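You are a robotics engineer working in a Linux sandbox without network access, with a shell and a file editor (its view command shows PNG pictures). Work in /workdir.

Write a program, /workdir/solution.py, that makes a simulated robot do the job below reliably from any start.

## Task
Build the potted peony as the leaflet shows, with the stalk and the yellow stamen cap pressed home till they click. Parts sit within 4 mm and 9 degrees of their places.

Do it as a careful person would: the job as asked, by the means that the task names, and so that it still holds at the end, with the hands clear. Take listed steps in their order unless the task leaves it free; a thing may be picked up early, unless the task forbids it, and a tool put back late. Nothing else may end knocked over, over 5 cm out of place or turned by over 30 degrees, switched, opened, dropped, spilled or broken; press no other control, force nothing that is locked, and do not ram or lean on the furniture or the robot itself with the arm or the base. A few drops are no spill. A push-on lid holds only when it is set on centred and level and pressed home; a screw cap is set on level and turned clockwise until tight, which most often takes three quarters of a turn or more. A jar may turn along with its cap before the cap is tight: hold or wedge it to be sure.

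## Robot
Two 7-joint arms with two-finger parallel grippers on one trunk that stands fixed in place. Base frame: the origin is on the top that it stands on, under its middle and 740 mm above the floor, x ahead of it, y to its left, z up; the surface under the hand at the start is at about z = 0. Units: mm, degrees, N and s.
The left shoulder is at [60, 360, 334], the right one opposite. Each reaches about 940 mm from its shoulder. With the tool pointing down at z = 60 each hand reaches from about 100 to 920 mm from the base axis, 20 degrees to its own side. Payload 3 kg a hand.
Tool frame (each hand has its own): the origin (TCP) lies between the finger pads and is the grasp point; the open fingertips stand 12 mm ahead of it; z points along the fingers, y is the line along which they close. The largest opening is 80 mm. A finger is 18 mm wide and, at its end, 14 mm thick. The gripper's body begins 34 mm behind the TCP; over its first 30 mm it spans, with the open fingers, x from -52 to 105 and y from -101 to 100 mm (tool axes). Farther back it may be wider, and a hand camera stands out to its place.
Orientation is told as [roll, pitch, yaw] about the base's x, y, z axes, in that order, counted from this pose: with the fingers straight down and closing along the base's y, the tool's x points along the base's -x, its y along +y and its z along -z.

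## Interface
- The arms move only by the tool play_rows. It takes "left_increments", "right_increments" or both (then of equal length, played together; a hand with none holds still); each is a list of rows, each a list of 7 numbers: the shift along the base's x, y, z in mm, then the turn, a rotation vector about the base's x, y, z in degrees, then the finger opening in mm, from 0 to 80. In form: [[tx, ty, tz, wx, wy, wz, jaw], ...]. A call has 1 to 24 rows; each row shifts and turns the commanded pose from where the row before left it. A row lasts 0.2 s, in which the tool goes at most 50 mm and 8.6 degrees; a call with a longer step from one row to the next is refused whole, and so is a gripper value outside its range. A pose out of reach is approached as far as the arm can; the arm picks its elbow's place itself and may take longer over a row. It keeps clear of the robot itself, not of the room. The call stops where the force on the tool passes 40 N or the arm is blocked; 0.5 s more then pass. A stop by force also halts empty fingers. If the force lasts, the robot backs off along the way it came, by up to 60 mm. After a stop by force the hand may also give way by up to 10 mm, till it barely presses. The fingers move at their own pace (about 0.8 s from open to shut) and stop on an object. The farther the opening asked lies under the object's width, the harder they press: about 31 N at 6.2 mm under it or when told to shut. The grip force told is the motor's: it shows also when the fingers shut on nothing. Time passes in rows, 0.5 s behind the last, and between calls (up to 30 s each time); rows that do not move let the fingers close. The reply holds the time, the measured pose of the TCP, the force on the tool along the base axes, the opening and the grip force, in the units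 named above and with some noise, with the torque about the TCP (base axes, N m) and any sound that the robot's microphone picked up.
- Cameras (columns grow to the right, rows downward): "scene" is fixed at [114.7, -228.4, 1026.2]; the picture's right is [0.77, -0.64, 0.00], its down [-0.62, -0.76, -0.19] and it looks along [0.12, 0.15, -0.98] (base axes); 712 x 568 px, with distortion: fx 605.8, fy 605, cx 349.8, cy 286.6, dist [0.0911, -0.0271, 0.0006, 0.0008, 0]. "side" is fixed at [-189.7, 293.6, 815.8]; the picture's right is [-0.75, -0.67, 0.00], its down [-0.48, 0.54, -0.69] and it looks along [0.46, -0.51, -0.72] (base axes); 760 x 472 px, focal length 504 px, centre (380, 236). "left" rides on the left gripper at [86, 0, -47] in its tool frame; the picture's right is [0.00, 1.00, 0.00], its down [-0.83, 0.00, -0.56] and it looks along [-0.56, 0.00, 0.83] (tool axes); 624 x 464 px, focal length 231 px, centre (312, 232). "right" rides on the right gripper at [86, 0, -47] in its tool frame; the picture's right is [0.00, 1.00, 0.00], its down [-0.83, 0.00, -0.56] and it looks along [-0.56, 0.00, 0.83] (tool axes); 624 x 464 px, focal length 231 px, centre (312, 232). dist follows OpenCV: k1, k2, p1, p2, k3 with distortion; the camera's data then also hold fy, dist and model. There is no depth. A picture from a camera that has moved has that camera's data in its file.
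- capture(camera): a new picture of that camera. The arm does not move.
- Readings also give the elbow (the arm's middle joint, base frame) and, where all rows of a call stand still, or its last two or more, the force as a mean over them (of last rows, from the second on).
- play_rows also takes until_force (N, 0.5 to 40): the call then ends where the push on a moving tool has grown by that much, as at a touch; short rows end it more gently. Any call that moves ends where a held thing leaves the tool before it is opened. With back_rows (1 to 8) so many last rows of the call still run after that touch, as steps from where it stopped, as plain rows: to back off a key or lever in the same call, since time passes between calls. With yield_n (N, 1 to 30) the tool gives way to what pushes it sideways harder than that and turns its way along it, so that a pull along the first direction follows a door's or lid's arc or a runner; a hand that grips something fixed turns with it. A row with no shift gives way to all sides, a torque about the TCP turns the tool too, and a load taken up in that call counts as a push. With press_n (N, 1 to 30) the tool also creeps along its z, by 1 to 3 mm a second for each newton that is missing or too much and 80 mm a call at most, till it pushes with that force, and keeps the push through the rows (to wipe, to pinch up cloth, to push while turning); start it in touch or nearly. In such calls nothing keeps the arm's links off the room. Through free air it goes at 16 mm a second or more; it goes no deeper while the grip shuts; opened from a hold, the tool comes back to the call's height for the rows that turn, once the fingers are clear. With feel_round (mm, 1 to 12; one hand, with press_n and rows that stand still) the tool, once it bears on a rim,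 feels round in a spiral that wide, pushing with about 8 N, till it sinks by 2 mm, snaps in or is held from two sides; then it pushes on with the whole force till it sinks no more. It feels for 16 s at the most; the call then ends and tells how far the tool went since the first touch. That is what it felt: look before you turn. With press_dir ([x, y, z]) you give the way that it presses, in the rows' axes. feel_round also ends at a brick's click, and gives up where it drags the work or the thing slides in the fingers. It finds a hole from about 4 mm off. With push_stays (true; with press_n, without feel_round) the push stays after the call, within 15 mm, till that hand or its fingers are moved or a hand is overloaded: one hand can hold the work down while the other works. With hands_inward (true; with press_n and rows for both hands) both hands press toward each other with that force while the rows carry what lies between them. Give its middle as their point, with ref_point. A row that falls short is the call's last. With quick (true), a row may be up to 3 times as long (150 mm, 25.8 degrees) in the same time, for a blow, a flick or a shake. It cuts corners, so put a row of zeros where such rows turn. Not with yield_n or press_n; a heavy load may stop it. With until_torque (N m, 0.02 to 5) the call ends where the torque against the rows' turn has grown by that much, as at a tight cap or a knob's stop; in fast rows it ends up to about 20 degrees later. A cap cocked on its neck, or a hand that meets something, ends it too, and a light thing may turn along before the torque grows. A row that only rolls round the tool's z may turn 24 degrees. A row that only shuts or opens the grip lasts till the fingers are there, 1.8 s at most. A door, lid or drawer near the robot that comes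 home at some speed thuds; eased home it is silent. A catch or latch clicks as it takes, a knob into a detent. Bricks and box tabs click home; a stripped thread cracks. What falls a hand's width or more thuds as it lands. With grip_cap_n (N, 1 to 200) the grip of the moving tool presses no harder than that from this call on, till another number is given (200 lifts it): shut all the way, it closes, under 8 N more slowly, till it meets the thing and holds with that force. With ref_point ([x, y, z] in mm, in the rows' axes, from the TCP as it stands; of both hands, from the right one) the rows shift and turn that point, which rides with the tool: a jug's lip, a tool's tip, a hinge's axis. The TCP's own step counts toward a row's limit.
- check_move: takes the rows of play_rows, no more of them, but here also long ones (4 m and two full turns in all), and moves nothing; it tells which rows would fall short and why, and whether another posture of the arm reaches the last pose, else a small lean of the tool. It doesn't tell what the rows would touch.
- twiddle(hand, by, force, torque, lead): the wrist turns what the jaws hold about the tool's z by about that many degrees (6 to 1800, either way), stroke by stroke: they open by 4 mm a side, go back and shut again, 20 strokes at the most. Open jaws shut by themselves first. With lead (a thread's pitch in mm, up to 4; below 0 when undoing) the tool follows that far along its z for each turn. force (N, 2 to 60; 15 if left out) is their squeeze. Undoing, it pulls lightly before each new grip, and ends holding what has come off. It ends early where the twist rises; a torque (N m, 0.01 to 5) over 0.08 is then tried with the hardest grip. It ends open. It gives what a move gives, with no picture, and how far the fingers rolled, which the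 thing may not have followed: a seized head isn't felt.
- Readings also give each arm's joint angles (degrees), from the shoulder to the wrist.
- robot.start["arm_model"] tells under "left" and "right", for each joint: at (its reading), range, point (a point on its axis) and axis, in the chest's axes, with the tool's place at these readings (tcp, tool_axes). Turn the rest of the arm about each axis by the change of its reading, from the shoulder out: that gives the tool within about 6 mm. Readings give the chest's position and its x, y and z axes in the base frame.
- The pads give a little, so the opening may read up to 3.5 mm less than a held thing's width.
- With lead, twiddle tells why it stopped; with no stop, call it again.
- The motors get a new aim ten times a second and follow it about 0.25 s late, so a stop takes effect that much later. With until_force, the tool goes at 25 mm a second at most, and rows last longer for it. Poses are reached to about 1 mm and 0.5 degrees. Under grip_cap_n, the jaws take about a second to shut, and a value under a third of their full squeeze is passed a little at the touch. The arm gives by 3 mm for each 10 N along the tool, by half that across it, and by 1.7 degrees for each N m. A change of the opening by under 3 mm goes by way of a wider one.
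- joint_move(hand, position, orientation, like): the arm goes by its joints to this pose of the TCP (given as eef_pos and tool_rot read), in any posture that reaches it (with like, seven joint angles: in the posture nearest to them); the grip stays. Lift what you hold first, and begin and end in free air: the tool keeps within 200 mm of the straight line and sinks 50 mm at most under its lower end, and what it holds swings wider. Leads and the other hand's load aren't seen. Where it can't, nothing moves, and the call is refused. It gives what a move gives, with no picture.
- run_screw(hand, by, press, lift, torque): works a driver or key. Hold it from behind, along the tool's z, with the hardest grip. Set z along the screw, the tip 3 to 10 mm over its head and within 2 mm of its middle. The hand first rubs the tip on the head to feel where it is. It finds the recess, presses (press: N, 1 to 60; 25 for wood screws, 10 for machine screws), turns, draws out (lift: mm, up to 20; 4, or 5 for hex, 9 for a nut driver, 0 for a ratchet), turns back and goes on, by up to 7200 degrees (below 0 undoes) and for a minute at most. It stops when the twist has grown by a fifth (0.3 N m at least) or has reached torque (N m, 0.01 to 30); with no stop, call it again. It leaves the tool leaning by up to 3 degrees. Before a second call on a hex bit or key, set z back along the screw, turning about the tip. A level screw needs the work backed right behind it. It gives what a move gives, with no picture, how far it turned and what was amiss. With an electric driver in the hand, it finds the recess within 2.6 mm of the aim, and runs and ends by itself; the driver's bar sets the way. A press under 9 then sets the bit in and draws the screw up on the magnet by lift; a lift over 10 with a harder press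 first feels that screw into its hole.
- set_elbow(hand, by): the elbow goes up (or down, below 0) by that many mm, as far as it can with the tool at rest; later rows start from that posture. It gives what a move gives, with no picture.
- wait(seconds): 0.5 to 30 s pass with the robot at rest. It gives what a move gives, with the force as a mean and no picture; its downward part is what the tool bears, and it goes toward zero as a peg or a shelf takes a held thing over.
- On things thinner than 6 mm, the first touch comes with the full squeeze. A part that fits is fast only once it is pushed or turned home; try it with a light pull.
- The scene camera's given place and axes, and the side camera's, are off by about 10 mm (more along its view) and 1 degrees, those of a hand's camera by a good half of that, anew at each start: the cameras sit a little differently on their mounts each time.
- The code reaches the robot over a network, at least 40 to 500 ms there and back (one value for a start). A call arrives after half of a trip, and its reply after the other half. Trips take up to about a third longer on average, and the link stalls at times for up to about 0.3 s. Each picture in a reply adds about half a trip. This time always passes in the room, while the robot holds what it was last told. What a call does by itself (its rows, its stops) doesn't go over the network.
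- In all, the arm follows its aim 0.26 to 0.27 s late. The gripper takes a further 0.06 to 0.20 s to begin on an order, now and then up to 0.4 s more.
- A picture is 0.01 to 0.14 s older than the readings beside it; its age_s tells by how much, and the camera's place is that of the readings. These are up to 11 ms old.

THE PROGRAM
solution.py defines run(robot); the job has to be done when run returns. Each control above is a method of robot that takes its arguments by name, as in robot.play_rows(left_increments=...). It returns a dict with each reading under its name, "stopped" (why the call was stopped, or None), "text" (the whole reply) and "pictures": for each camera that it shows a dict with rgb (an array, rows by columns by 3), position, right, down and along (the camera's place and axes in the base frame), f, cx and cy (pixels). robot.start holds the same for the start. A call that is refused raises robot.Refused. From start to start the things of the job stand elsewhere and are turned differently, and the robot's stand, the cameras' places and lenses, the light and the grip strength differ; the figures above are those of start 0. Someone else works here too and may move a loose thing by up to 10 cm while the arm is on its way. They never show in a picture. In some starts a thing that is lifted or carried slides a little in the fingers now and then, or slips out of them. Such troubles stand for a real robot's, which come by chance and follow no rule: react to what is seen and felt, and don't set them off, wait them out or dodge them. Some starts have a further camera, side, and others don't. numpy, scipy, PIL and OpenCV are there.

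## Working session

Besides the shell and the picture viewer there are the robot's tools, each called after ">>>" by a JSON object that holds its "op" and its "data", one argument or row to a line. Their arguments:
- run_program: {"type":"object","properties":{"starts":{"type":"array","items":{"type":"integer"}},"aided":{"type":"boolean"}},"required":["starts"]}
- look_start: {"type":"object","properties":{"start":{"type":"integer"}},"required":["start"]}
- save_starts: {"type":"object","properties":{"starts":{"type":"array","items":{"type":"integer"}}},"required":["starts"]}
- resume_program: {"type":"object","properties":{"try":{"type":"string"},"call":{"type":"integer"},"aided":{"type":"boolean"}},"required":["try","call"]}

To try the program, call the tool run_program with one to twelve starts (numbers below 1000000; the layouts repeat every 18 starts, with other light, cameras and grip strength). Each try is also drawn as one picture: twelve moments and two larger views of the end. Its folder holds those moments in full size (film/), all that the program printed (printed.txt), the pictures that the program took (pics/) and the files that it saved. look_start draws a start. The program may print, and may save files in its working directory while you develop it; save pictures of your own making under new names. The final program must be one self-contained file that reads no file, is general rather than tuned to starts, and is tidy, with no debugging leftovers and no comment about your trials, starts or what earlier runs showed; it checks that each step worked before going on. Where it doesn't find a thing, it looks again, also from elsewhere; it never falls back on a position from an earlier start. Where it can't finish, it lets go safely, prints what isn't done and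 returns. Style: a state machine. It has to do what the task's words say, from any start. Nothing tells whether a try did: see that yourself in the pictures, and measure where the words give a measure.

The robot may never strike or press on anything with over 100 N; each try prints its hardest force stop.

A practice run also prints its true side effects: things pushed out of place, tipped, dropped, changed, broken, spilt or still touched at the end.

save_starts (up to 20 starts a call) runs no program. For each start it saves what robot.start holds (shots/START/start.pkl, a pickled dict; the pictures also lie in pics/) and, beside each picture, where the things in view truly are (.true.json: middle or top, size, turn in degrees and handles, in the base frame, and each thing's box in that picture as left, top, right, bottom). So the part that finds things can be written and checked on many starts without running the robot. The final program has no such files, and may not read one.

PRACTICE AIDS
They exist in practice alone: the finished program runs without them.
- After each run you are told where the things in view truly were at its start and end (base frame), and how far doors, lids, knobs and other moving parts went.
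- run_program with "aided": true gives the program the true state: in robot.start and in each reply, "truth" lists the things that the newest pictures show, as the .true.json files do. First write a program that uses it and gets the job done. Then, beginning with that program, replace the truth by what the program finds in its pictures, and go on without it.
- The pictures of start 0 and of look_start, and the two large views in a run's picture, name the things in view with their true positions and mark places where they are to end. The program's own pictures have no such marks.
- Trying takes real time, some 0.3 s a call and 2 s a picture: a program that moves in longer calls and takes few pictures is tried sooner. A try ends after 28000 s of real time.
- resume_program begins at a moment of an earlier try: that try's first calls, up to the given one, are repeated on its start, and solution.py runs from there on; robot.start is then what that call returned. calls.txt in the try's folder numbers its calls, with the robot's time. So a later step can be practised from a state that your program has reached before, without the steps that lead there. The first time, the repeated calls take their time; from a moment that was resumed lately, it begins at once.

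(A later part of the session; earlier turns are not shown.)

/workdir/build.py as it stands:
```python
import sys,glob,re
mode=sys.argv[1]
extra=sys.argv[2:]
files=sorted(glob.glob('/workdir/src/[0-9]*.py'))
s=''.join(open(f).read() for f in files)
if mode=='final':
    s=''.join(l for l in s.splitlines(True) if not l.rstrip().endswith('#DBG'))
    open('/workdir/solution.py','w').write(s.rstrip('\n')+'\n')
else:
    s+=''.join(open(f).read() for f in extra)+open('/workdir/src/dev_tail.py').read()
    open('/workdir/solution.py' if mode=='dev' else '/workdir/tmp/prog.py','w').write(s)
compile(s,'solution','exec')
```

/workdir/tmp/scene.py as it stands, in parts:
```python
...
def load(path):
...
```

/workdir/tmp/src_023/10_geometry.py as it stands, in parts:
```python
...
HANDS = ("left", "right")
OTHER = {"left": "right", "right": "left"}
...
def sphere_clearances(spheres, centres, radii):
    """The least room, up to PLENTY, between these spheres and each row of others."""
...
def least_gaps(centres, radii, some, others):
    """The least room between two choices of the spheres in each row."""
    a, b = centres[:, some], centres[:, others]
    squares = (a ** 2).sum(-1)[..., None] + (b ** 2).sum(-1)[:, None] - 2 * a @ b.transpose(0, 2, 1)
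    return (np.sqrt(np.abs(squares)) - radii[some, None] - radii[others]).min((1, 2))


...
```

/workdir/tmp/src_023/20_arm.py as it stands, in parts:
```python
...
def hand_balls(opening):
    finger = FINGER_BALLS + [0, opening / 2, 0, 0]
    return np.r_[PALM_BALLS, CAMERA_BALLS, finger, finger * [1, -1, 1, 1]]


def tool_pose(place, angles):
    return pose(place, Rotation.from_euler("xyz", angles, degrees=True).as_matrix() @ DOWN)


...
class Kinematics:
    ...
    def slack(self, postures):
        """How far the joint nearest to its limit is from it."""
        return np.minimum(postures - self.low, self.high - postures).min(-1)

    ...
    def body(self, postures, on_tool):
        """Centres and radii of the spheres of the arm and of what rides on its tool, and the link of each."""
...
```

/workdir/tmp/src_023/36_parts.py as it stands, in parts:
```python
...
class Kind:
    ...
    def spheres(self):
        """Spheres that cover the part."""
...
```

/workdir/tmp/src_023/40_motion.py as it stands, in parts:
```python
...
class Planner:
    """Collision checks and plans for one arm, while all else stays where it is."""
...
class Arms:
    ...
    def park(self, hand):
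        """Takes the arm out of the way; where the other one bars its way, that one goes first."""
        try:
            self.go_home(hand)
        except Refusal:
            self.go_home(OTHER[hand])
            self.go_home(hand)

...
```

```bash
cd /workdir; sed -n 361,700p src/60_builder.py
```

```text
        for picture in pictures:
            picture.camera = picture.tool @ LENS @ arms.mount_error[picture.hand]
        self.mat = find_mat(pictures)
        arms.room = table_and_mat(self.mat) + furniture(self.mat)
        self.casts = {hand: mat_chroma([p for p in pictures if p.hand == hand], self.mat) for hand in HANDS}
        dbg_dump("survey", pictures=pictures, mat=self.mat)  #DBG
        self.take_stock(pictures, self.todo)
        return self.find

    def survey(self):
        """Looks over the whole table again for the parts that are still loose."""
        pictures = self.look_round(HANDS, TABLE_VIEWS)
        dbg_dump("resurvey", pictures=pictures, mat=self.mat, places=self.places, todo=self.todo)  #DBG
        self.take_stock(pictures, self.todo)
        if self.name in self.places:
            self.released = False
            return self.find
        if self.kind is POT:
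            raise Setback("it is nowhere to be seen")
        return self.next_part if self.early else self.check

    def find(self):
        """Measures from close by how the next part lies."""
        if self.name not in self.places:
            return self.survey
        place, kind = self.places[self.name], self.kind
        self.hand = next(self.hands_from(HANDS[bool(place[1, 3] < 0)]))
        height = 12 if lies(place) else kind.shape.core.points[0, 2] + MAT_TOP / 2
        pictures = self.look_closely(self.hand, pose((*kind.middle(place)[:2], height)), (52, 63), [self.name])
        found = locate(kind, pictures, place)
        if found is not None and kind is CAP:
            found = way_round(pictures + self.look_along(found) if lies(found) else pictures, found)
        dbg_dump("find", pictures=pictures, name=self.name, guess=place, found=found)  #DBG
        if found is None:
            self.take_stock(pictures, [self.name])
            if self.setbacks % 2:
                self.forget(self.name)
            raise Setback("it is not where it was seen")
        self.remember(self.name, at_rest(kind, found))
        if kind is not POT:
            can_wait = self.early and (overturned(found) or self.stays_in_reach([self.places[self.name]]))
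            return self.next_part if can_wait else self.pick
        return self.level_pot if tilt_of(found) > LEVEL and self.setbacks < TRIES / 2 else self.next_part

    def level_pot(self):
        """Pushes a pot that leans on the mat's edge onto the mat or off it, with the fingers low on its wall."""
        arms, pot = self.arms, self.plant
        overhang = np.clip(MAT_TOP / np.tan(np.radians(tilt_of(pot))), 25, 66)
        others, options = [s for name, shape in arms.things.items() if name != "pot" for s in shape], []
        for (turned, push), swerve in itertools.product([(180, overhang - 8), (0, 74 - overhang)], (0, 20, -20, 40, -40)):
            frame = pose((*pot[:2, 3], MAT_TOP + 22)) @ turn(Z, azimuth_of(pot[:3, 2]) + turned + swerve)
            way = push / np.cos(np.radians(swerve))
            room = Solids(others + robot_stand()).clearances(apply(frame, [way * X]), 50.0)
            for lean, roll in itertools.product((18, 25, 35), (0.0, 90.0, 180.0, 270.0)):
                opening, reach = (0.0, 51) if roll % 180 else (30.0, 43)
                slant = turn(Y, -float(lean)) @ pose(rotation=DOWN) @ turn(Z, roll) @ pose(-FINGERTIP * Z)
                start, end = [frame @ pose(x * X) @ slant for x in (-35 - reach, way - reach)]
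                cost = way / 3 - room / 2 + abs(swerve) / 3 - turned / 4 + reach
                options += [Option(cost, [start, end], opening, detail=apply(frame, way * X))] * int(room > 0)
        for self.hand in self.hands_from(self.hand):
            if ranked := arms.ranked(self.hand, options, ["pot"]):
                arms.set_jaws(self.hand, max(option.opening for option in ranked))
                option = arms.travel(self.hand, ranked)
                arms.set_jaws(self.hand, option.opening)
                *arms.way_out[self.hand], end = option.path
                arms.slide(self.hand, end, 4, until_force=PRESS)
                dbg("  pushed", difference(end, arms.tool(self.hand))[0], arms.reply[self.hand + "_force"])  #DBG
                self.remember("pot", pose(option.detail - 26 * Z), 10)
                arms.draw_back(self.hand)
                self.setbacks += 1
                return self.find
        raise Setback("there is no room to push it level")

    def look_ahead(self):
        """Has a part looked at now if the plant, by the time that the part is wanted, may keep the hands from it."""
        if self.name not in self.places:
            return self.next_part
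        kind, place = self.kind, self.places[self.name]
        middle = kind.middle(place) * [1, 1, 0] + MAT_TOP * Z
        guesses = [pose(middle, place[:3, :3])]
        guesses += [on_its_side(kind, middle + kind.radius * Z, azimuth) for azimuth in (0, 60, 120)] * kind.rolls
        return self.next_part if self.stays_in_reach(guesses) else self.find

    def pick(self):
        """Takes the part with a grip in which it can be threaded or, failing that, moved to a better place."""
        arms, place, nearest = self.arms, self.places[self.name], self.hand
        for takings in self.good_takings, self.righting_takings, self.takings, self.cramped_takings:
            for self.hand in self.hands_from(nearest):
                try:
                    option = self.grasp(self.hand, takings(self.hand, place), place)
                except Refusal:
                    continue
                self.hold(option.detail)
                self.putting_back = Option(250, option.path, option.opening, option.path[-2::-1], place)
                arms.way_out[self.hand] = list(option.onward) or arms.way_out[self.hand]
                arms.draw_back(self.hand)
                self.check_hold()
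                return self.deliver
        raise Setback("neither hand can get at it")

    def deliver(self):
        """Decides where the held part goes."""
        if self.grip.by_the_foot and self.kind.underside:
            return self.hand_over
        stuck = self.setbacks % 5 == 4 and self.kind is not STALK
        return self.move_aside if self.early or self.grip.by_the_foot or stuck else self.carry

    def hand_over(self):
        """Holds an overturned part out to the other hand, which takes it from its top side."""
        arms, giver, taker, shape = self.arms, self.hand, OTHER[self.hand], self.kind.shape
        arms.park(taker)
        *arms.way_out[giver], held_out = arms.travel(giver, arms.ranked(giver, meetings(giver, self.grip))).path
        arms.slide(giver, held_out)
        self.check_hold()
        place = arms.tool(giver) @ inverse(self.grip.held)
        pictures = self.look_closely(taker, place @ pose(shape.core.points[0] * Z), (52, 63), [])
        place = shape.fit(pictures, turned_about(place, 0, leanings(24, 12)), (8, 8, 8))
        dbg_dump("meet", pictures=pictures, name=self.name, guess=arms.tool(giver) @ inverse(self.grip.held), found=place)  #DBG
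        if place is None:
            raise Setback("it is not to be made out in the hand")
        self.remember(self.name, place)
        arms.load[giver] = np.zeros((0, 4))
        try:
            grips = [replace(grip, taken=grip.held) for grip in self.kind.grips]
            option = self.grasp(taker, self.good_takings(taker, place, grips) or self.takings(taker, place, grips), place)
        finally:
            self.forget(self.name)
            self.hold(self.grip)
        self.let_go()
        self.hand, self.putting_back = taker, None
        self.hold(option.detail)
        arms.draw_back(giver)
        arms.draw_back(taker)
        self.check_hold()
        return self.deliver

    def move_aside(self):
        """Puts the part down so that it can be taken with a better grip."""
        self.arms.park(OTHER[self.hand])
        options = self.puttings()
        load, self.arms.load[self.hand] = self.arms.load[self.hand], np.zeros((0, 4))
        better = (o for o in options if not lies(o.detail) or self.righting_takings(self.hand, o.detail)
                  or self.good_takings(self.hand, o.detail))
        better = list(itertools.islice(better, 4))
        self.arms.load[self.hand] = load
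        self.put_down(better or options)
        self.setbacks += 1
        return self.next_part if self.early else self.find if self.setbacks < TRIES else self.finish

    def carry(self):
        """Brings the part over the plant."""
        arms = self.arms
        arms.park(OTHER[self.hand])
        options = self.threadings(self.hand, self.grip)
        if not options:
            return self.move_aside
        option = arms.travel(self.hand, options)
        arms.rest(self.hand)
        self.check_hold()
        arms.claim(self.hand, option.path + option.onward)
        return self.aim

    def aim(self):
        """The other hand measures the held part and what it is to meet, in the same two pictures if it can."""
        arms, kind, looker, core = self.arms, self.kind, OTHER[self.hand], self.held_shape().core.points
        part = arms.tool(self.hand) @ inverse(self.grip.held)
        centre, mouth = apply(part, core[0] * Z), apply(self.plant, mouth_height(kind) * Z)
        holder, body = arms.spheres(self.hand, loaded=False), Solids(kind.solids(part, 2))
        eyes, steep_eyes = [[(cost + 80 * (1 - share), eye) for cost, eye in eyes_round(pose(centre), np.add(kind.sight, rise))
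                             if (share := share_in_sight(eye, apply(part, core), holder)) > 0.35] for rise in (0, 12)]
        on_both = [(cost, eye) for cost, eye in eyes
                   if line_is_free(eye, mouth, body) and share_in_sight(eye, mouth[None], holder)]
        pictures = self.look_twice(looker, on_both, [centre, mouth])
        self.check_hold()
        guide = POT.shape if kind is STALK else plain(stalk_tip(TIP_HEIGHT, min(TIP_HEIGHT - seat_height(self.name), 35)))
        plant = guide.fit(pictures, [self.plant], (15, 15, 3), 0.3)
        if plant is None:
            dbg_aim(self, pictures, part, None, plant)  #DBG
            self.move_plant(seek_plant(pictures, self.plant, seat_height(self.name)), 0)
            raise Setback("the plant is not where it was seen")
        found = self.in_hand(pictures)
        while found is None and len(pictures) < 4:
            pictures = self.look_again(looker, pictures, steep_eyes + [(cost + 8, eye) for cost, eye in eyes], [centre])
            self.check_hold()
            found = self.in_hand(pictures)
        dbg_aim(self, pictures, part, found, plant)  #DBG
        self.move_plant(plant, mouth_height(kind))
        if found is None:
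            raise Setback("it is not to be made out in the hand")
        self.hold(replace(self.grip, held=inverse(found) @ arms.tool(self.hand)))
        if angle_between(found[:3, 2], part[:3, 2]) > 15:
            raise Setback("it has swung in the fingers")
        return self.thread

    def thread(self):
        """Lines the part up, and lowers it gently as far as the hand has room."""
        arms, hand = self.arms, self.hand
        arms.claim(hand, None)
        level = with_axis(arms.tool(hand) @ inverse(self.grip.held), self.plant[:3, 2])
        spin = azimuth_of((inverse(self.plant) @ level)[:3, 0])
        if self.kind is SMALL_SPRAY:
            spin = min(self.spins(), key=lambda s: angle_between(heading(s), heading(spin)))
        frame = self.plant @ turn(Z, spin)
        for depth in threading_depths(self.name):
            option = threading(0, self.name, frame, self.grip, depth)
            if arms.can_slide(hand, [arms.tool(hand), *option.path, *option.onward], self.grip.opening):
                break
        else:
            raise Setback("the hand has no room to thread it")
        over, threaded = option.path
        arms.slide(hand, over)
        arms.way_out[hand] = [over]
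        arms.settle(hand, between(over, threaded, (HOVER - 6) / (HOVER + depth)))
        self.check_hold()
        home = mouth_height(self.kind) - seat_height(self.name)
        goal = shifted(threaded, -2 * frame[:3, 2]) if depth == home else threaded
        arms.clicked = False
        stopped = arms.slide(hand, goal, 2.5, until_force=TOUCH)
        reached = depth - difference(threaded, arms.tool(hand))[0] @ frame[:3, 2]
        dbg("  threaded", depth, reached, arms.reply[hand + "_force"], arms.opening(hand))  #DBG
        if self.kind in (STALK, CAP) and stopped and reached > 2.5 and not arms.clicked:
            arms.slide(hand, goal, 2, until_force=PRESS)
        elif reached < min(depth, 10) - 2:
            raise Setback("it did not go on")
        self.check_hold()
        if self.kind is STALK and not arms.clicked:
            raise Setback("it did not click")
        arms.way_out[hand] = list(option.onward)
        self.remember(self.name, frame @ pose(seat_height(self.name) * Z))
        return self.release

    def release(self):
        self.released = True
        self.let_go()
        self.arms.rest(self.hand)
        self.arms.draw_back(self.hand)
        return self.check

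    def check(self):
        """Makes sure that the part sits in its place on the plant."""
        kind, seat = self.kind, self.plant @ pose(seat_height(self.name) * Z)
        core = pose(kind.shape.core.points[0] * Z)
        pictures = self.look_closely(next(self.hands_from(OTHER[self.hand])), seat @ core, kind.sight, [self.name, "stalk"])
        found = kind.shape.fit(pictures, [seat], (12, 12, 4) if kind is STALK else (4, 4, 8))
        dbg_dump("check", pictures=pictures, name=self.name, guess=seat, found=found)  #DBG
        if found is None:
            raise Setback("it is not seen in its place")
        dbg("  seat", apply(inverse(seat), found[:3, 3]), angle_between(found[:3, 2], seat[:3, 2]), azimuth_of(found[:3, 0]))  #DBG
        if kind is STALK:
            self.move_plant(found @ pose(-SOCKET_FLOOR * Z), TIP_HEIGHT)
            seat = self.plant @ pose(SOCKET_FLOOR * Z)
        self.remember(self.name, seat @ turn(Z, azimuth_of((inverse(seat) @ found)[:3, 0])))
        off, _ = difference(seat @ core, found @ core)
        stands_proud = kind is CAP and not (self.presses and self.arms.clicked and off[2] < 1.3)
        if (stands_proud or self.arms.popped) and self.presses < 3:
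            return self.press_home
        if np.linalg.norm(off) > 4 or angle_between(found[:3, 2], seat[:3, 2]) > 9:
            raise Setback("it does not sit in its place")
        if kind is CAP and not self.arms.clicked:
            raise Setback("it did not click")
        return self.next_part

    def press_home(self):
        """Pushes with the shut fingers on the cap, or on a stalk that has come loose."""
        arms = self.arms
        top = FINGERTIP + (seat_height(self.name) + CAP.length if self.kind is CAP else TIP_HEIGHT)
        paths = [[self.plant @ turn(Z, spin) @ pose((top + height) * Z, DOWN) for height in (APPROACH, -10)]
                 for spin in np.arange(0, 360, 30.0)]
        hand = self.hand = next(self.hands_from(self.hand))
        arms.set_jaws(hand, 0)
        options = arms.ranked(hand, [Option(0, path, 0) for path in paths], ["stalk", self.name, self.built[-1]])
        over, pressed = arms.travel(hand, options).path
        arms.way_out[hand] = [over]
        arms.settle(hand, between(over, pressed, 0.6))
        self.presses, arms.popped = self.presses + 1, False
        for force in PRESS, HARD_PRESS:
            arms.slide(hand, pressed, 2, until_force=force)
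            dbg("  pressed", difference(pressed, arms.tool(hand))[0], arms.reply[hand + "_force"])  #DBG
        arms.draw_back(hand)
        return self.check

    def next_part(self):
        if (self.early or self.todo).pop(0) == "pot":
            self.early = self.todo[2:]
        self.released = False
        self.setbacks = self.presses = self.arms.whim = 0
        self.arms.self_room = dict.fromkeys(HANDS, SELF_ROOM)
        return self.look_ahead if self.early else self.find if self.todo else self.finish

    def recover(self):
        """Gets the hand clear and takes the step up again, with a growing liking for other ways to do it."""
        self.setbacks += 1
        self.arms.whim = 5.0 * self.setbacks
        self.arms.claim(self.hand, None)
        if self.setbacks > TRIES + 3:
            return self.give_up
        if self.grip and not self.holds_part():
            self.let_go()
        for hand in HANDS:
            self.arms.draw_back(hand)
        if self.setbacks > TRIES or not self.todo:
            return self.finish
        if not self.casts:
            return self.get_bearings
        if self.released:
            return self.check if self.setbacks % 3 else self.survey
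        if self.grip:
            return self.deliver
        return self.next_part if self.early and self.setbacks > 4 else self.find

    def finish(self):
        """Puts down what is still held, and draws both hands away."""
        if self.grip:
            self.put_down(self.puttings())
        for hand in HANDS:
            self.arms.park(hand)
        print("Not done: " + ", ".join(self.todo) if self.todo else "The peony is built.")
        return None

    def give_up(self):
        """With no way left to plan, lowers what is still held till it touches, and lets go of it there."""
        if self.grip:
            tool = self.arms.tool(self.hand)
            self.arms.slide(self.hand, shifted(tool, -tool[2, 3] * Z), 4, until_force=TOUCH)
            self.let_go()
            self.arms.slide(self.hand, tool, 5, until_force=BUMP)
        print("Not done:", ", ".join(self.todo) or "drawing the hands back")
        return None


def run(robot):
    Builder(robot).run()
```

```bash
cd /workdir; cat src/36_parts.py; cat src/dev_tail.py
```

```text
# ---------------------------------------------------------------------------------------------------- the parts

@dataclass
class Grip:
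    """How the fingers take a part: the tool's pose in the part's frame before and after they shut."""
    cost: float
    taken: np.ndarray
    held: np.ndarray
    opening: float
    width: float
    shallow: bool = False

    def standing(self, lean):
        """The part's pose with its foot on the ground, leaning so far that the hand, on the side of +x, rises."""
        return pose(lean / 7 * Z) @ turn(Y, -float(lean)) @ turn(Z, -azimuth_of(-self.held[:3, 2]))

    @property
    def by_the_foot(self):
        return self.held[2, 2] > 0.5

    def fits(self, opening):
        return abs(opening - self.width) < 3.5 + 0.15 * self.width


@dataclass(eq=False)
class Kind:
    """A sort of part. Its length is that of its hub; its sight, the elevations from which the hub shows."""
    colour: str
    length: float
    radius: float
    shape: Shape
    bulk: list
    grips: list
    sight: tuple = (15, 25, 35)
    rolls: bool = False
    underside: Shape = None
    foot_grips: list = ()

    @property
    def height(self):
        return max(s.at[2, 3] + s.half[2] for s in self.bulk)

    def solids(self, place, slop=0.0):
        return [Solid(place @ s.at, (s.half[0], s.half[1], s.half[2] + slop), s.radius + slop) for s in self.bulk]

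    def middle(self, place):
        return apply(place, self.length / 2 * Z)

    def footprint(self, points):
        """How far points lie outside of the part, as seen from above; a long one lies along x."""
        if self is STALK:
            return np.hypot(np.maximum(np.abs(points[..., 0]) - self.length / 2, 0), points[..., 1]) - self.radius
        if not self.shape.folds:
            return np.hypot(points[..., 0], points[..., 1]) - self.radius
        margin = self.shape.whole.points[len(self.shape.core.points):, :2].reshape(self.shape.folds, -1, 2)
        blades = [cv2.convexHull(np.r_[blade, [[0, 0]]].astype(np.float32)) for blade in margin]
        return np.reshape([-max(cv2.pointPolygonTest(blade, point, True) for blade in blades)
                           for point in points[..., :2].reshape(-1, 2).tolist()], points.shape[:-1])

    def spheres(self):
        """Spheres that cover the part."""
        if self.radius < 10:
            return balls(4 * Z, (self.length - 4) * Z, int(self.length / 14) + 1, self.radius + 4)
        size = min(self.height / 2 + 1, 18)
        levels = np.linspace(self.height - size + 3, size, int(self.height / size / 1.5) or 1)
        centres = np.concatenate([np.r_[circle(self.radius + 5 - size, z, 12), [z * Z]] for z in levels])
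        return np.c_[centres, np.full(len(centres), size)]


def side_grips(place, roll, spins, opening, width, leans=(0, 12, 21, 28, 35, 44, 51, 56)):
    """The fingers shut on two sides; the tool may lean about the line along which they shut."""
    tools = [(abs(lean) / 1.5, turn(Z, float(spin)) @ pose(place, DOWN) @ turn(Z, float(roll + flip)) @ turn(Y, float(lean)))
             for spin in spins for flip in (0, 180) for lean in {*leans, *np.negative(leans)}]
    return [Grip(cost, tool, tool, opening, width) for cost, tool in tools]


def awkward(grips):
    return [replace(grip, cost=grip.cost + 40) for grip in grips]


def from_below(grips, length=0.0):
    """The same grips on the other end of a part of this length."""
    other_end = end_for_end(pose(), length)
    return [replace(grip, taken=other_end @ grip.taken, held=other_end @ grip.held) for grip in grips]


def foot_grips(radius, depth):
    """The fingertips on the hub of an overturned part, which stands out by this depth."""
    grips = side_grips((FINGERTIP - depth) * Z, 0, ALL_ROUND, 2 * radius + 8, 2 * radius, (0,))
    return [replace(grip, shallow=True) for grip in from_below(grips)]


def rim_grips(place, lean, settled):
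    """One finger in the bowl and one outside; the ring swings round till its petals lie flat between them."""
    return [Grip(0, *[turn(Z, float(spin)) @ pose(place) @ turn(Y, float(angle)) @ pose(rotation=DOWN) @ turn(Z, roll)
                      for angle in (lean, settled)], 28, 11)
            for spin in range(0, 360, 15) for roll in (90.0, -90.0)]


def lying_grips(kind, place):
    """Grips on a part that lies on its side: slanting from its top end, or on its two ends."""
    upward = turn(Z, azimuth_of(place[2, :3]))
    ends = [pose()] + [end_for_end(pose(), kind.length)] * (kind is SLEEVE)
    grips = []
    for slant, flip, inset, end in itertools.product((43, 47, 55, 61, 66, 78, 90), (0.0, 180.0), (2, 5, 8), ends):
        corner = pose((1 - kind.radius, 0, kind.length - inset)) @ turn(Y, float(slant)) @ pose(rotation=DOWN)
        tool = corner @ pose((-9 * (slant < 90), 0, -FINGERTIP)) @ turn(Z, flip)
        grips.append(Grip(abs(slant - 47) / 3 + 2 * abs(inset - 4), upward @ end @ tool, tool, 2 * kind.radius + 14,
                          2 * kind.radius))
    flat = on_its_side(kind, kind.radius * Z, 0) @ turn(Z, 180.0)
    for grip in awkward(side_grips((0, 0, 17.5), 90, [0], kind.length + 18, kind.length)) * (kind is not STALK):
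        grips.append(replace(grip, taken=upward @ inverse(flat) @ grip.taken, held=inverse(flat) @ grip.held))
    return grips


def grips_at(kind, place):
    return kind.foot_grips if overturned(place) else lying_grips(kind, place) if lies(place) else kind.grips


def attitudes(kind, grip):
    """The poses, each with a cost, in which the grip can set the part down with the hand clear of the ground."""
    standing = [(lean, grip.standing(lean)) for lean in (0, 8, 15)] * (kind is not STALK)
    lying = [(60 + 3 * drop, on_its_side(kind, (kind.radius + drop) * Z, 0) @ turn(Z, 180.0) @ grip.standing(0))
             for drop in (0, 10)] * kind.rolls
    hand = moved_balls(grip.held, hand_balls(grip.opening))
    return [(cost, place) for cost, place in standing + lying if (apply(place, hand[:, :3])[:, 2] - hand[:, 3]).min() > 1]


def hub(radius, top, wall_from):
    return rim(radius, top - 0.4, 1) + rim(BORE, top - 0.3, 1, False) + wall(radius, wall_from, top)


def underside(radius, far_edges, folds=0):
    core = rim(radius, 0.4, -1) + rim(BORE, 0.3, -1, False)
    return Shape(core, core + far_edges, folds)


def spray(margin, grip_at, width):
    reach, half_width = margin[-1][0], max(point[1] for point in margin)
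    blades = [Solid(turn(Z, 120.0 * k) @ pose((0.6 * reach, 0, 13)), (0.4 * reach - half_width, 0, 8), half_width + 1)
              for k in range(3)]
    core, edges = hub(7.2, 16, 5), leaves(margin, 3)
    return Kind("green", 16, reach, Shape(core, core + edges, 3), blades + [cylinder(pose(), 9, 0, 16)],
                side_grips((grip_at, 0, 20), 0, (0, 120, 240), width + 20, width), (20, 30, 40),
                underside=underside(7.2, edges, 3), foot_grips=foot_grips(7.2, 4))


def petal_ring(colour, inner, outer, grips, sight):
    """A bowl of two layers of petals, each given by the radius and the height of its rim."""
    core = hub(7.4, 16, 7)
    bulk = [cylinder(pose(), 0.65 * outer[0], 0, 12), cylinder(pose(), outer[0] + 1.5, 12, inner[1] + 1)]
    return Kind(colour, 16, outer[0], Shape(core, core + rim(*inner, 1, slack=0.8) + rim(*outer, 1, slack=0.8)),
                bulk, grips, sight, underside=underside(7.4, rim(*outer, -1, slack=0.8)), foot_grips=foot_grips(7.4, 1.5))


def plain(outline):
    return Shape(outline, outline)


def stalk_tip(top, bare):
    """The stalk's upper end at this height, with so much of it bare."""
    return rim(3.9, top - 1.8, 1) + rim(2.5, top, 1, False) + wall(3.85, top - bare, top - 1)


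BORE = 4.65
ALL_ROUND = range(0, 180, 15)
SOCKET_MOUTH, SOCKET_FLOOR, COLLAR_TOP = 65, 36, 56.5
SOCKET = rim(6, SOCKET_MOUTH, 1, False) + rim(9.2, 64.4, 1)
FOOT, TIP = rim(3.9, 1.5, -1) + wall(3.85, 1, 30), stalk_tip(210, 25)
SHAFT = wall(3.85, 30, 50) + rim(7.2, 55, 1, slack=0.5) + wall(3.85, 62, 150)
STALK_FOOT = Shape(FOOT, FOOT + SHAFT)

POT = Kind("green", 0, 44, Shape(SOCKET, SOCKET + rim(44.25, 70, 1, False, 0.3) + rim(48, 69, 1, slack=0.3)),
           [cylinder(pose(), 42, 0, 35), cylinder(pose(), 45, 35, 56), cylinder(pose(), 49.5, 56, 71)], [])
STALK = Kind("green", 210, 4, Shape(TIP, TIP + wall(3.85, 150, 185) + SHAFT), [cylinder(pose(), 4, 0, 210)],
             side_grips((0, 0, 200), 0, ALL_ROUND, 30, 7.5, (0, 15)), (20, 30, 40), True)
SLEEVE = Kind("green", 25, 7, plain(tube(7, BORE, 0.2, 24.7)), [cylinder(pose(), 7, 0, 25)],
              side_grips((0, 0, 20.5), 0, ALL_ROUND, 32, 13.5), rolls=True)
CAP_BODY = rim(7.8, 17, 1) + wall(7.8, 0, 17) + rim(7.7, 0.2, -1)
CAP_GRIPS = (side_grips((0, 0, 23), 0, ALL_ROUND, 32, 15, (0, 12, 21))
             + side_grips((0, 0, 20), 0, ALL_ROUND, 32, 15, (28, 35, 44, 51, 56)))
CAP = Kind("yellow", 20, 8, Shape(CAP_BODY, CAP_BODY + rim(7.8, 8.7, 0, slack=0.5) + rim(4.5, 0, -1, False)),
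           [cylinder(pose(), 8, 0, 20)], CAP_GRIPS, rolls=True, foot_grips=from_below(CAP_GRIPS, 20))
LARGE_SPRAY = spray([(7, 1.8, 5.7), (19.9, 9.8, 11.3), (32.8, 15.9, 16.1), (45.7, 16.9, 19.1), (58.6, 11.7, 19.7),
                     (71.5, 0, 18.1)], 42, 34)
SMALL_SPRAY = spray([(7, 1.6, 4.8), (16, 7.4, 10.7), (25, 11.7, 15.4), (34, 12.3, 18.4), (43, 8.6, 19.1), (52, 0, 17.6)],
                    31, 25)
SEPAL = [(8, 1.6, 7), (11.7, 4.3, 9.7), (15.5, 5.7, 11.7), (19.2, 5.5, 12.9), (22.9, 3.9, 13), (26.6, 0, 11.9)]
CALYX = Kind("green", 14, 26.6, Shape(hub(8.3, 14.3, 2), hub(8.3, 14.3, 2) + leaves(SEPAL, 5), 5),
             [cylinder(pose(), 27, 0, 15)], side_grips((3, 0, 17.5), 90, range(0, 360, 72), 66, 45)
             + awkward(side_grips((23, 0, 17.5), 0, range(0, 360, 72), 26, 11)), (20, 30, 40),
             underside=underside(8.3, leaves(SEPAL, 5), 5), foot_grips=foot_grips(8.3, 5.5))
LARGE_RING = petal_ring("pale", (47.5, 31.5), (52.5, 26.3), rim_grips((45, 0, 30), 31, 48), (27, 33, 39))
MEDIUM_RING = petal_ring("pink", (37.75, 31), (42.75, 25.2), rim_grips((36, 0, 30.5), 26, 43), (36, 40, 45))
SMALL_RING = petal_ring("pink", (25, 25.8), (27.75, 21.5), side_grips((0, 0, 24), 0, ALL_ROUND, 72, 53.5), (36, 42, 48))

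# In the leaflet's order.
PARTS = {"pot": POT, "stalk": STALK, "large leaf spray": LARGE_SPRAY, "lower sleeve": SLEEVE,
         "small leaf spray": SMALL_SPRAY, "upper sleeve": SLEEVE, "calyx": CALYX, "large petal ring": LARGE_RING,
         "medium petal ring": MEDIUM_RING, "small petal ring": SMALL_RING, "stamen cap": CAP}
TIP_HEIGHT = SOCKET_FLOOR + STALK.length


def seat_height(name):
    """How high over the pot's bottom the part's foot belongs."""
    if name == "stalk":
        return SOCKET_FLOOR
    below = list(PARTS)[2:list(PARTS).index(name)]
    return SOCKET_FLOOR + COLLAR_TOP + sum(PARTS[other].length for other in below)




# ---- development only
import pickle, time, os
np.set_printoptions(suppress=True, precision=2, linewidth=200)
_state = {"n": 0, "robot": None, "truth": {}}


def _fmt(a):
    if isinstance(a, (float, np.floating)): return "%.2f" % a
    if isinstance(a, np.ndarray) and a.shape == (4, 4): return "%s z%s" % (np.round(a[:3, 3], 1), np.array2string(a[:3, 2], precision=3))
    return str(a)


def dbg(*a):
    r = _state["robot"]
    print("[%s c%s]" % (r.time if r else "", r.calls if r else ""), *[_fmt(x) for x in a], flush=True)


def dbg_picture(p):
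    _state["n"] += 1
    p.number = _state["n"]
    r = _state["robot"]
    if r is None or not r.save: return
    d = {k: v for k, v in p.__dict__.items() if k != "rgb"}
    d["png"] = cv2.imencode(".png", p.rgb)[1]
    d["truth"] = r.truth
    pickle.dump(d, open("p%03d.pkl" % p.number, "wb"))


def dbg_dump(tag, **k):
    r = _state["robot"]
    if r is None or not r.save: return
    _state["d"] = _state.get("d", 0) + 1
    k["tag"] = tag
    if "pictures" in k:
        k["cameras"] = [p.camera for p in k["pictures"]]
        k["pictures"] = [p.number for p in k["pictures"]]
    k["truth"] = list(_state["truth"].values())
    pickle.dump(k, open("d%03d.pkl" % _state["d"], "wb"))


def dbg_joints(hand, goal, got, refused=False):
    if _state["robot"].save:
        open("moves.txt", "a").write(" ".join([hand, str(int(refused))] + ["%.1f" % x for x in np.r_[_state["from"], goal, got]]) + "\n")
    if refused: dbg("refused", hand, _state["from"].round(), goal.round())
    elif np.abs(goal - got).max() > 15: dbg("joints off", hand, goal, got - goal)


class Spy:
    def __init__(s, robot, save=True):
        s.r, s.start, s.Refused, s.time, s.calls, s.truth, s.save = robot, robot.start, robot.Refused, 0, 0, robot.start.get("truth"), save
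        s.keep(s.truth)

    def keep(s, truth):
        seen = {}
        for t in truth or []:
            seen.setdefault(t["name"], []).append(t)
        for n, ts in seen.items():
            for t in ts:
                key = (n, tuple(t["centre"])) if n in ("stem sleeve", "folded teal t-shirt") else n
                _state["truth"][key] = t

    def __getattr__(s, name):
        def call(**k):
            s.calls += 1
            o = getattr(s.r, name)(**k)
            s.time = o.get("time", s.time)
            if name == "capture": s.truth = o.get("truth"); s.keep(s.truth)
            if o.get("heard"): dbg("heard", o["heard"])
            if o.get("stopped") and "as much as was asked" not in o["stopped"]: dbg("STOPPED", name, o["stopped"][:70], [(o[h + "_eef_pos"], o[h + "_opening"]) for h in HANDS if h + " hand" in o["stopped"]], o.get("hardest press of base, trunk or arm so far"))
            return o
        return call


_run = run


def run(robot):
    _state["robot"] = Spy(robot)
    t = time.process_time()
    try:
        _run(_state["robot"])
    finally:
        dbg("cpu", time.process_time() - t, "pictures", _state["n"], "MB", __import__("resource").getrusage(0).ru_maxrss // 1024)


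def dbg_fit(shape, pictures, poses, best, total, count):
    _state["fit"] = (total / np.maximum(count, 1), count)
    if _state["robot"] is not None:
        t, c = agreement(shape.whole, pictures, np.array(poses))
        dbg("  fit", [p.number for p in pictures], total / np.maximum(count, 1), count, (t - .3 * c).round(), best)


TRUE_NAMES = {"pot": "weighted pot", "stalk": "flower stalk", "lower sleeve": "stem sleeve", "upper sleeve": "stem sleeve"}


def dbg_state(b, state):
    _state["s"] = _state.get("s", 0) + 1
    dbg(state.__name__, (b.early + b.todo)[:1], b.hand, "s%d cpu %.0f" % (_state["s"], time.process_time()))
    plain = lambda v: {"grip": vars(v)} if isinstance(v, Grip) else {"option": vars(v)} if isinstance(v, Option) else v
    d = dict(b={k: plain(v) for k, v in vars(b).items() if k != "arms" and not callable(v)}, state=state.__name__,
             arms={k: v for k, v in vars(b.arms).items() if k in ("jaws", "mount_error", "load", "claimed", "whim", "trail", "self_room")},
             things={n: [vars(s) for s in ss] for n, ss in b.arms.things.items()},
             reply={k: v for k, v in b.arms.reply.items() if k.startswith(("left_", "right_"))})
    if _state["robot"].save: pickle.dump(d, open("s%03d.pkl" % _state["s"], "wb"))
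    elif _state.get("folder"): pickle.dump(d, open(_state["folder"] + "/s%03d.pkl" % _state["s"], "wb"))


def dbg_aim(b, pictures, part, found, plant):
    dbg_dump("aim", pictures=pictures, name=b.name, guess=part, found=found, plant=plant, plant_guess=b.plant, tool=b.arms.tool(b.hand))
    dbg("  eyes", [(round(azimuth_of(p.eye - part[:3, 3])), round(np.linalg.norm(p.eye - part[:3, 3]))) for p in pictures])
    if found is not None:
        h = inverse(found) @ b.arms.tool(b.hand); g = b.grip.held
        dbg("  in hand", inverse(b.arms.tool(b.hand))[:3, :3] @ (found[:3, 3] - part[:3, 3]), "tilt", angle_between(found[:3, 2], part[:3, 2]),
            "tcp r,h", np.hypot(*h[:2, 3]), h[2, 3], "lean", angle_between(h[:3, 2], -Z), "was", angle_between(g[:3, 2], -Z))
    if plant is not None:
        dbg("  plant", apply(plant, 246 * Z) - apply(b.plant, 246 * Z), apply(plant, 246 * Z))


def dbg_slide(arms, hand, goal):
    _state["slide"] = arms.posture(hand), arms.tool(hand)


def dbg_slid(arms, hand):
    if "slide" not in _state: return
    q, t = _state.pop("slide")
    f = arms.kinematics[hand].follow(q, along([t, arms.tool(hand)]))
    if f is None or np.abs(f[-1] - arms.posture(hand)).max() > 4: dbg("  drift", hand, q.round(), None if f is None else (f[-1] - q).round(), (arms.posture(hand) - q).round())
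```

```bash
cd /workdir; grep -n "medium" runs/023_start48/printed.txt | head -12 | cut -c1-250; n=$(grep -n "fingers did not get" runs/023_start48/printed.txt | head -1 | cut -d: -f1); sed -n "$((n-14)),$((n+22))p" runs/023_start48/printed.txt | cut -c1-260; ls runs/023_start48 | head -30
```

```text
29:[146.6 c70] look_ahead ['medium petal ring'] right s14 cpu 58
30:[146.6 c70] next_part ['medium petal ring'] right s15 cpu 58
186:[845.5 c417] find ['medium petal ring'] right s83 cpu 210
189:[862.9 c426] pick ['medium petal ring'] right s84 cpu 217
191:medium petal ring: the fingers did not get round it: None
192:[883.0 c433] recover ['medium petal ring'] right s85 cpu 218
193:[885.5 c435] find ['medium petal ring'] right s86 cpu 218
196:[904.1 c444] pick ['medium petal ring'] right s87 cpu 225
198:medium petal ring: the fingers did not get round it: None
199:[925.8 c451] recover ['medium petal ring'] right s88 cpu 226
200:[928.4 c453] find ['medium petal ring'] right s89 cpu 226
203:[948.0 c461] pick ['medium petal ring'] right s90 cpu 233
[811.8 c399]   in hand [-0.8   6.21  2.96] tilt 3.43 tcp r,h 50.78 28.27 lean 47.14 was 48.00
[811.8 c399]   plant [-0.2  -0.35  0.99] [265.01 -97.06 253.81]
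[811.8 c399] thread ['large petal ring'] right s79 cpu 208
[826.0 c404]   threaded 35 34.28 [-0.7, 0.5, -0.8] 12.50
[826.0 c404] release ['large petal ring'] right s80 cpu 208
[830.2 c407] check ['large petal ring'] right s81 cpu 208
[845.5 c417]   fit [68, 69] [0.61 0.57] [69. 69.] [30.] [265.  -97.7 195.6] z[-0.01   0.031  0.999]
[845.5 c417]   seat [ 0.01 -0.62 -0.75] 1.89 0.11
[845.5 c417] next_part ['large petal ring'] right s82 cpu 210
[845.5 c417] find ['medium petal ring'] right s83 cpu 210
[862.9 c426]   fit [70, 71] [1.06 1.06] [69. 69.] [112. 113. 112. 113.] [ 186.1 -339.2    0. ] z[-0.016 -0.009  1.   ]
[862.9 c426]   fit [70, 71] [0.12 0.68] [57. 57.] [-10. -15. -15. -16.] [ 181.2 -327.    41.5] z[-0.2    0.323 -0.925]
[862.9 c426] pick ['medium petal ring'] right s84 cpu 217
[879.3 c431]   still at [0.56] [189] [0. 0. 0.]
medium petal ring: the fingers did not get round it: None
[883.0 c433] recover ['medium petal ring'] right s85 cpu 218
[885.5 c435] find ['medium petal ring'] right s86 cpu 218
[904.1 c444]   fit [73, 74] [0.97 1.06] [69. 69.] [125. 126. 127. 127.] [ 185.7 -339.7   -0. ] z[-0.003  0.009  1.   ]
[904.1 c444]   fit [73, 74] [0.14 0.75] [57. 57.] [-12.  -7.  -7.  -7.] [ 181.9 -333.5   31.1] z[-0.25  -0.026 -0.968]
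[904.1 c444] pick ['medium petal ring'] right s87 cpu 225
[922.0 c449]   still at [0.59] [189] [0. 0. 0.]
medium petal ring: the fingers did not get round it: None
[925.8 c451] recover ['medium petal ring'] right s88 cpu 226
[928.4 c453] find ['medium petal ring'] right s89 cpu 226
[948.0 c461]   fit [76, 77] [1.01 1.07] [69. 69.] [115. 115. 115. 115.] [ 186.  -339.7   -0.2] z[-0.015  0.009  1.   ]
[948.0 c461]   fit [76, 77] [0.72 0.11] [57. 57.] [  2. -16.  -5.   1.] [ 185.8 -347.9   32.7] z[ 0.24  -0.104 -0.965]
[948.0 c461] pick ['medium petal ring'] right s90 cpu 233
[967.2 c467]   still at [0.59] [189] [0. 0. 0.]
medium petal ring: the fingers did not get round it: None
[973.4 c471] recover ['medium petal ring'] right s91 cpu 234
[976.0 c473] find ['medium petal ring'] right s92 cpu 234
[1003.1 c488]   fit [79, 80] [1.13 0.97] [69. 69.] [145. 147. 144. 144.] [ 185.8 -339.8   -0.7] z[-0.001  0.012  1.   ]
[1003.1 c488]   fit [79, 80] [0.68 0.13] [57. 57.] [  5.  -6. -10. -12.] [ 191.1 -334.5   32.4] z[-0.01  0.14 -0.99]
[1003.1 c488] pick ['medium petal ring'] left s93 cpu 238
[1031.8 c500]   still at [0.57] [189] [0. 0. 0.]
medium petal ring: the fingers did not get round it: None
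[1037.9 c504] recover ['medium petal ring'] right s94 cpu 240
calls.txt
d001.pkl
d002.pkl
d003.pkl
d004.pkl
d005.pkl
d006.pkl
d007.pkl
d008.pkl
d009.pkl
d010.pkl
d011.pkl
d012.pkl
d013.pkl
d014.pkl
d015.pkl
d016.pkl
d017.pkl
d018.pkl
d019.pkl
d020.pkl
d021.pkl
d022.pkl
d023.pkl
d024.pkl
d025.pkl
d026.pkl
d027.pkl
d028.pkl
d029.pkl
```

```bash
cd /workdir; sed -n 428,452p runs/023_start48/calls.txt | cut -c1-420; echo; sed -n 496,504p runs/023_start48/calls.txt | cut -c1-420
```

```text
428 883.0 s play_rows
429 884.1 s play_rows
430 885.5 s play_rows
431 887.7 s joint_move
432 893.3 s joint_move
433 894.6 s joint_move
434 895.6 s play_rows
435 896.0 s capture
436 900.3 s joint_move
437 903.1 s joint_move
438 904.1 s play_rows
439 904.5 s capture
440 914.9 s joint_move
441 919.5 s joint_move
442 920.9 s joint_move
443 922.0 s play_rows
444 922.3 s capture
445 924.5 s play_rows
446 925.8 s play_rows
447 926.9 s play_rows
448 928.4 s play_rows
449 931.5 s joint_move
450 935.3 s joint_move
451 936.4 s play_rows
452 936.7 s capture

496 1034.4 s play_rows
497 1035.4 s play_rows
498 1036.4 s play_rows
499 1037.9 s play_rows
500 1039.0 s play_rows
501 1040.4 s play_rows
502 1043.0 s joint_move
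503 1045.9 s joint_move
504 1048.8 s joint_move
```

```bash
cd /workdir; cat tmp/scene.py; cat tmp/lib.py | head -60
```

```text
"""a builder in a made-up state, on the kinematic stand-in"""
import sys,time,numpy as np
sys.path.insert(0,'/workdir/tmp')
from fake import make
P={}; exec(open('/workdir/tmp/prog.py').read(),P); globals().update({k:v for k,v in P.items() if not k.startswith('__')})
def scene(name,pot,mat=(365,0)):
    f=make(P,17); P['_state']['robot']=spy=Spy(f,save=False); b=Builder(spy); b.mat=pose((*mat,0)); b.casts={1:1}
    b.arms.room=table_and_mat(b.mat)+furniture(b.mat)
    b.todo=list(PARTS)[list(PARTS).index(name):]
    b.remember('pot',pose(pot))
    for n in b.built[1:]: b.remember(n,b.plant@pose(seat_height(n)*Z))
    for h in HANDS: b.arms.park(h)
    return b
def load(path):
    import pickle
    d=pickle.load(open(path,'rb')); f=make(P,17); P['_state']['robot']=spy=Spy(f,save=False); b=Builder(spy)
    for k,v in d['b'].items(): setattr(b,k,Grip(**v['grip']) if isinstance(v,dict) and 'grip' in v else Option(**v['option']) if isinstance(v,dict) and 'option' in v else v)
    for k,v in d['arms'].items(): setattr(b.arms,k,v)
    b.arms.things={n:[Solid(**s) for s in ss] for n,ss in d['things'].items()}
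    b.arms.room=table_and_mat(b.mat)+furniture(b.mat)
    for h in HANDS: f.q[h]=np.array(d['reply'][h+'_joint angles']); f.op[h]=d['reply'][h+'_opening']
    if "pot" in b.places: b.remember("pot",b.plant)
    b.arms.reply=f.reply(); print('state',d['state'],[b.name],b.hand,'setbacks',b.setbacks)
    return b
def why(b,hand,options,ignore=()):
    from collections import Counter
    pl=Planner(b.arms,hand); S=Solids(b.arms.solids(ignore)); out=Counter(); best={}
    named=[('stand',s) for s in robot_stand()]+[('room%d'%i,s) for i,s in enumerate(b.arms.room)]+[(n,s) for n,ss in b.arms.things.items() for s in ss]
    def culprit(tools,sp,ign):
        c=sp[:,:3]@np.array(tools)[:,:3,:3].transpose(0,2,1)+np.array(tools)[:,None,:3,3]
        return min([(sphere_clearances(pl.other_arm,c,sp[:,3]).min(),'otherarm')]+[(Solids([s]).clearances(c,sp[:,3]).min(),n) for n,s in named if n not in ign])
    for o in options:
        steps=along(o.path); loaded=b.arms.on_tool(hand,o.opening)
        g=pl.hand_gaps(steps,hand_balls(o.opening),S).min() if steps else 45
        if g<SNUG: k='slide:'+culprit(steps,hand_balls(o.opening),ignore)[1]
        elif (g:=pl.hand_gaps(o.path[:1],loaded,pl.solids)[0])<(5 if steps else VIEW_ROOM): k='start:'+culprit(o.path[:1],loaded,())[1]
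        elif not len(ps:=pl.arm.solutions(o.path[0])): k='noIK'
        elif (g:=pl.gaps(ps,loaded,pl.solids).max())<4: k='armgap'
        elif pl.with_posture(o,S) is None: k='glide'
        else: k='OK'
        out[k]+=1; best[k]=max(best.get(k,-99),g)
        if k=='armgap' and g>-8:
            q=ps[pl.gaps(ps,loaded,pl.solids).argmax()]; c,r,l=pl.arm.body(q,loaded); m=l>=2; print('      armgap %.1f'%g,q.round(),'solids %.0f other %.0f'%(pl.solids.clearances(c[:,m],r[m]+ARM_ROOM*(l[m]<7))[0],sphere_clearances(pl.other_arm,c[:,m],r[m])[0])) if out[k]%5==1 else 0
    print('  ',hand,len(options),{k:(v,round(float(best[k]),1)) for k,v in out.items()})
def why_pick(b):
    r=b.arms.ranked
    for h in HANDS:
        b.arms.park(OTHER[h]); b.arms.ranked=lambda hand,options,ignore=(),enough=10: why(b,hand,options,ignore)
        b.takings(h,b.places[b.name]); b.arms.ranked=r
import sys,glob,pickle,time,subprocess
sys.path[:0]=['/workdir/tmp']
from mont import mont
exec(''.join(open(f).read() for f in sorted(glob.glob('/workdir/src/[0-9]*.py')))+'\nif "run" not in globals(): run=None\n'+open('/workdir/src/dev_tail.py').read())
def pic(run,n,camera=None):
    d=pickle.load(open(f'{run}/p{n:03d}.pkl','rb')); p=Picture.__new__(Picture); p.__dict__.update(d); p.rgb=cv2.imdecode(d['png'],1)
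    if camera is not None: p.camera=camera
    return p
def dumps(pattern,tag):
    for run in sorted(glob.glob('/workdir/runs/'+pattern)):
        for f in sorted(glob.glob(run+'/d[0-9]*.pkl')):
            d=pickle.load(open(f,'rb'))
            if d['tag']==tag:
                d['pictures']=[pic(run,n,c) for n,c in zip(d['pictures'],d['cameras'])]; d['run']=run.split('/')[-1]; d['file']=f.split('/')[-1][:-4]; yield d
def label(im,t):
    im=np.ascontiguousarray(im); cv2.putText(im,t,(3,13),0,.42,(0,255,255),1); return im
def zoom(p,X,half=22,size=240,gamma=.7):
    uv=p.project(np.array(X,float)); r=half*p.focal/apply(inverse(p.camera),X)[2]
    M=np.array([[2*r/size,0,uv[0]-r],[0,2*r/size,uv[1]-r]])
    im=cv2.warpAffine(p.rgb[:,:,::-1],M,(size,size),flags=cv2.INTER_CUBIC|cv2.WARP_INVERSE_MAP)
    return (255*(im/255.)**gamma).astype(np.uint8),(lambda q:(q-uv+r)*size/(2*r))
def save(ims,cols,name='a'): cv2.imwrite(f'/workdir/tmp/{name}.png',mont(ims,cols))
def overlay(p,outline,P,half=22,size=240,X=None,text=''):
    X=apply(P,outline.points[0]*Z) if X is None else X
    im,m=zoom(p,X,half,size); im=np.ascontiguousarray(im)
    _,px,_,sh=outline.seen(p,P[None])
    for q in m(px[0][sh[0]]): cv2.circle(im,(int(q[0]*4),int(q[1]*4)),3,(255,0,255) if outline.__dict__.get('c') is None else (0,255,255),-1,shift=2)
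    return label(im,text)
def tpose(t,h):
    c=np.array(t['centre'],float)
    if 'spray' in t['name']: c-=heading(t['yaw'])*(17 if 'large' in t['name'] else 12)
    c[2]=t['foot_top_z'][0]
    return pose(c)@turn(Z,float(t['yaw']))
```

```bash
cd /workdir; python3 build.py lib; cat > tmp/v1.py <<'E'
import sys; sys.path.insert(0,'/workdir/tmp')
from scene import *
import glob,pickle
for f in sorted(glob.glob('runs/023_start48/s*.pkl')):
    d=pickle.load(open(f,'rb'))
    if d['state']=='recover':
        b=load(f); h=b.hand; r=d['reply']
        q=np.array(r[h+'_joint angles']); T=tool_pose(r[h+'_eef_pos'],r[h+'_tool_rot'])
        pl=Planner(b.arms,h); c,rad,l=pl.arm.body(q,hand_balls(28))
        print(f[-8:],h,q.round(),T[:3,3].round(1),T[:3,2].round(2),'slack',pl.arm.slack(q).round(1),'force',r[h+'_force'])
        print('     self',[least_gaps(c,rad,l<=a,m).round() for a,m in ((0,l>=6),(2,l>=6),(2,l==5),(2,l==4))], 'other', sphere_clearances(b.arms.spheres(OTHER[h]),c[:,l>=2],rad[l>=2]))
E
OMP_NUM_THREADS=1 python3 tmp/v1.py | grep -v ^state
```

```text
s085.pkl right [-88.  35.  57. 160. 149. -22. -14.] [ 197.8 -383.7   51.8] [-0.11  0.42 -0.9 ] slack 11.3 force [-0.4, -0.3, -0.6]
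     self [array([28.]), array([28.]), array([87.]), array([38.])] other [45.]
s088.pkl right [ -49.   24.    1.  160. -150.  -22.  -94.] [ 196.7 -384.7   52.7] [-0.12  0.42 -0.9 ] slack 10.7 force [-0.3, -0.4, 1.0]
     self [array([28.]), array([28.]), array([88.]), array([38.])] other [45.]
s091.pkl right [ -48.   24.    1.  160. -148.  -22.  -95.] [ 197.7 -383.9   51.4] [-0.11  0.42 -0.9 ] slack 11.2 force [-0.1, -0.8, -0.4]
     self [array([28.]), array([28.]), array([87.]), array([38.])] other [45.]
s094.pkl right [ -47.   25.   -0.  160. -147.  -22.  -97.] [ 197.7 -382.2   47.6] [-0.12  0.42 -0.9 ] slack 11.4 force [0.3, -0.6, -0.9]
     self [array([28.]), array([28.]), array([88.]), array([38.])] other [45.]
s097.pkl right [ -51.   24.    3.  160. -150.  -22.  -93.] [ 197.  -384.9   53.1] [-0.11  0.43 -0.9 ] slack 11.2 force [-0.2, 0.2, 0.7]
     self [array([28.]), array([28.]), array([88.]), array([38.])] other [45.]
s100.pkl right [ -47.   25.   -0.  160. -148.  -22.  -95.] [ 197.3 -383.4   49. ] [-0.12  0.42 -0.9 ] slack 11.3 force [-0.2, 1.1, 0.5]
     self [array([28.]), array([28.]), array([88.]), array([38.])] other [45.]
s103.pkl right [ -47.   25.    0.  160. -148.  -22.  -95.] [ 197.3 -383.5   49.3] [-0.12  0.42 -0.9 ] slack 11.2 force [-0.7, -0.3, 0.5]
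     self [array([29.]), array([29.]), array([88.]), array([38.])] other [45.]
s106.pkl right [ -48.   24.    0.  160. -148.  -23.  -95.] [ 196.9 -385.4   53.1] [-0.12  0.43 -0.9 ] slack 10.4 force [-0.6, 0.6, 0.7]
     self [array([29.]), array([29.]), array([88.]), array([38.])] other [45.]
s109.pkl right [ -48.   24.    0.  160. -148.  -22.  -94.] [ 197.9 -384.    52.4] [-0.11  0.42 -0.9 ] slack 10.9 force [-0.4, -0.2, 0.3]
     self [array([29.]), array([29.]), array([87.]), array([38.])] other [45.]
s112.pkl right [ -48.   25.    0.  160. -147.  -22.  -97.] [ 197.6 -384.    49.7] [-0.11  0.42 -0.9 ] slack 11.3 force [0.0, -0.2, 0.2]
     self [array([29.]), array([29.]), array([87.]), array([38.])] other [45.]
s115.pkl right [ -50.   25.    2.  160. -148.  -22.  -95.] [ 197.6 -383.9   50.6] [-0.11  0.43 -0.9 ] slack 11.1 force [0.2, -0.7, 0.2]
     self [array([28.]), array([28.]), array([88.]), array([38.])] other [45.]
```

```bash
cd /workdir; cat > tmp/v2.py <<'E'
import sys; sys.path.insert(0,'/workdir/tmp')
from scene import *
for room in (18,28,34,42):
    b=load('runs/023_start48/s084.pkl'); place=b.places[b.name]
    b.arms.self_room=dict.fromkeys(HANDS,room)
    for h in HANDS: b.arms.park(h)
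    for tk in b.good_takings,b.takings,b.cramped_takings:
        for h in HANDS:
            t=time.time(); o=tk(h,place)
            print(room,tk.__name__,h,len(o),[(x.path[-1][:3,3].round().tolist(),round(x.cost)) for x in o[:4]],'%.1f'%(time.time()-t))
E
OMP_NUM_THREADS=1 python3 tmp/v2.py | grep -v '^\[' | cut -c1-220
```

```text
state pick ['medium petal ring'] right setbacks 0
18 good_takings left 0 [] 0.1
18 good_takings right 1 [([195.0, -374.0, 30.0], 53)] 0.6
18 takings left 0 [] 0.1
18 takings right 1 [([195.0, -374.0, 30.0], 53)] 0.4
18 cramped_takings left 0 [] 1.9
18 cramped_takings right 2 [([199.0, -373.0, 30.0], 55), ([194.0, -374.0, 30.0], 55)] 7.4
state pick ['medium petal ring'] right setbacks 0
28 good_takings left 0 [] 0.1
28 good_takings right 0 [] 0.4
28 takings left 0 [] 0.1
28 takings right 0 [] 0.5
28 cramped_takings left 0 [] 1.8
28 cramped_takings right 0 [] 7.4
state pick ['medium petal ring'] right setbacks 0
34 good_takings left 0 [] 0.1
34 good_takings right 0 [] 0.3
34 takings left 0 [] 0.1
34 takings right 0 [] 0.3
34 cramped_takings left 0 [] 1.5
34 cramped_takings right 0 [] 8.1
state pick ['medium petal ring'] right setbacks 0
42 good_takings left 0 [] 0.1
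42 good_takings right 0 [] 0.4
42 takings left 0 [] 0.1
42 takings right 0 [] 0.4
42 cramped_takings left 0 [] 1.8
42 cramped_takings right 0 [] 7.0
```

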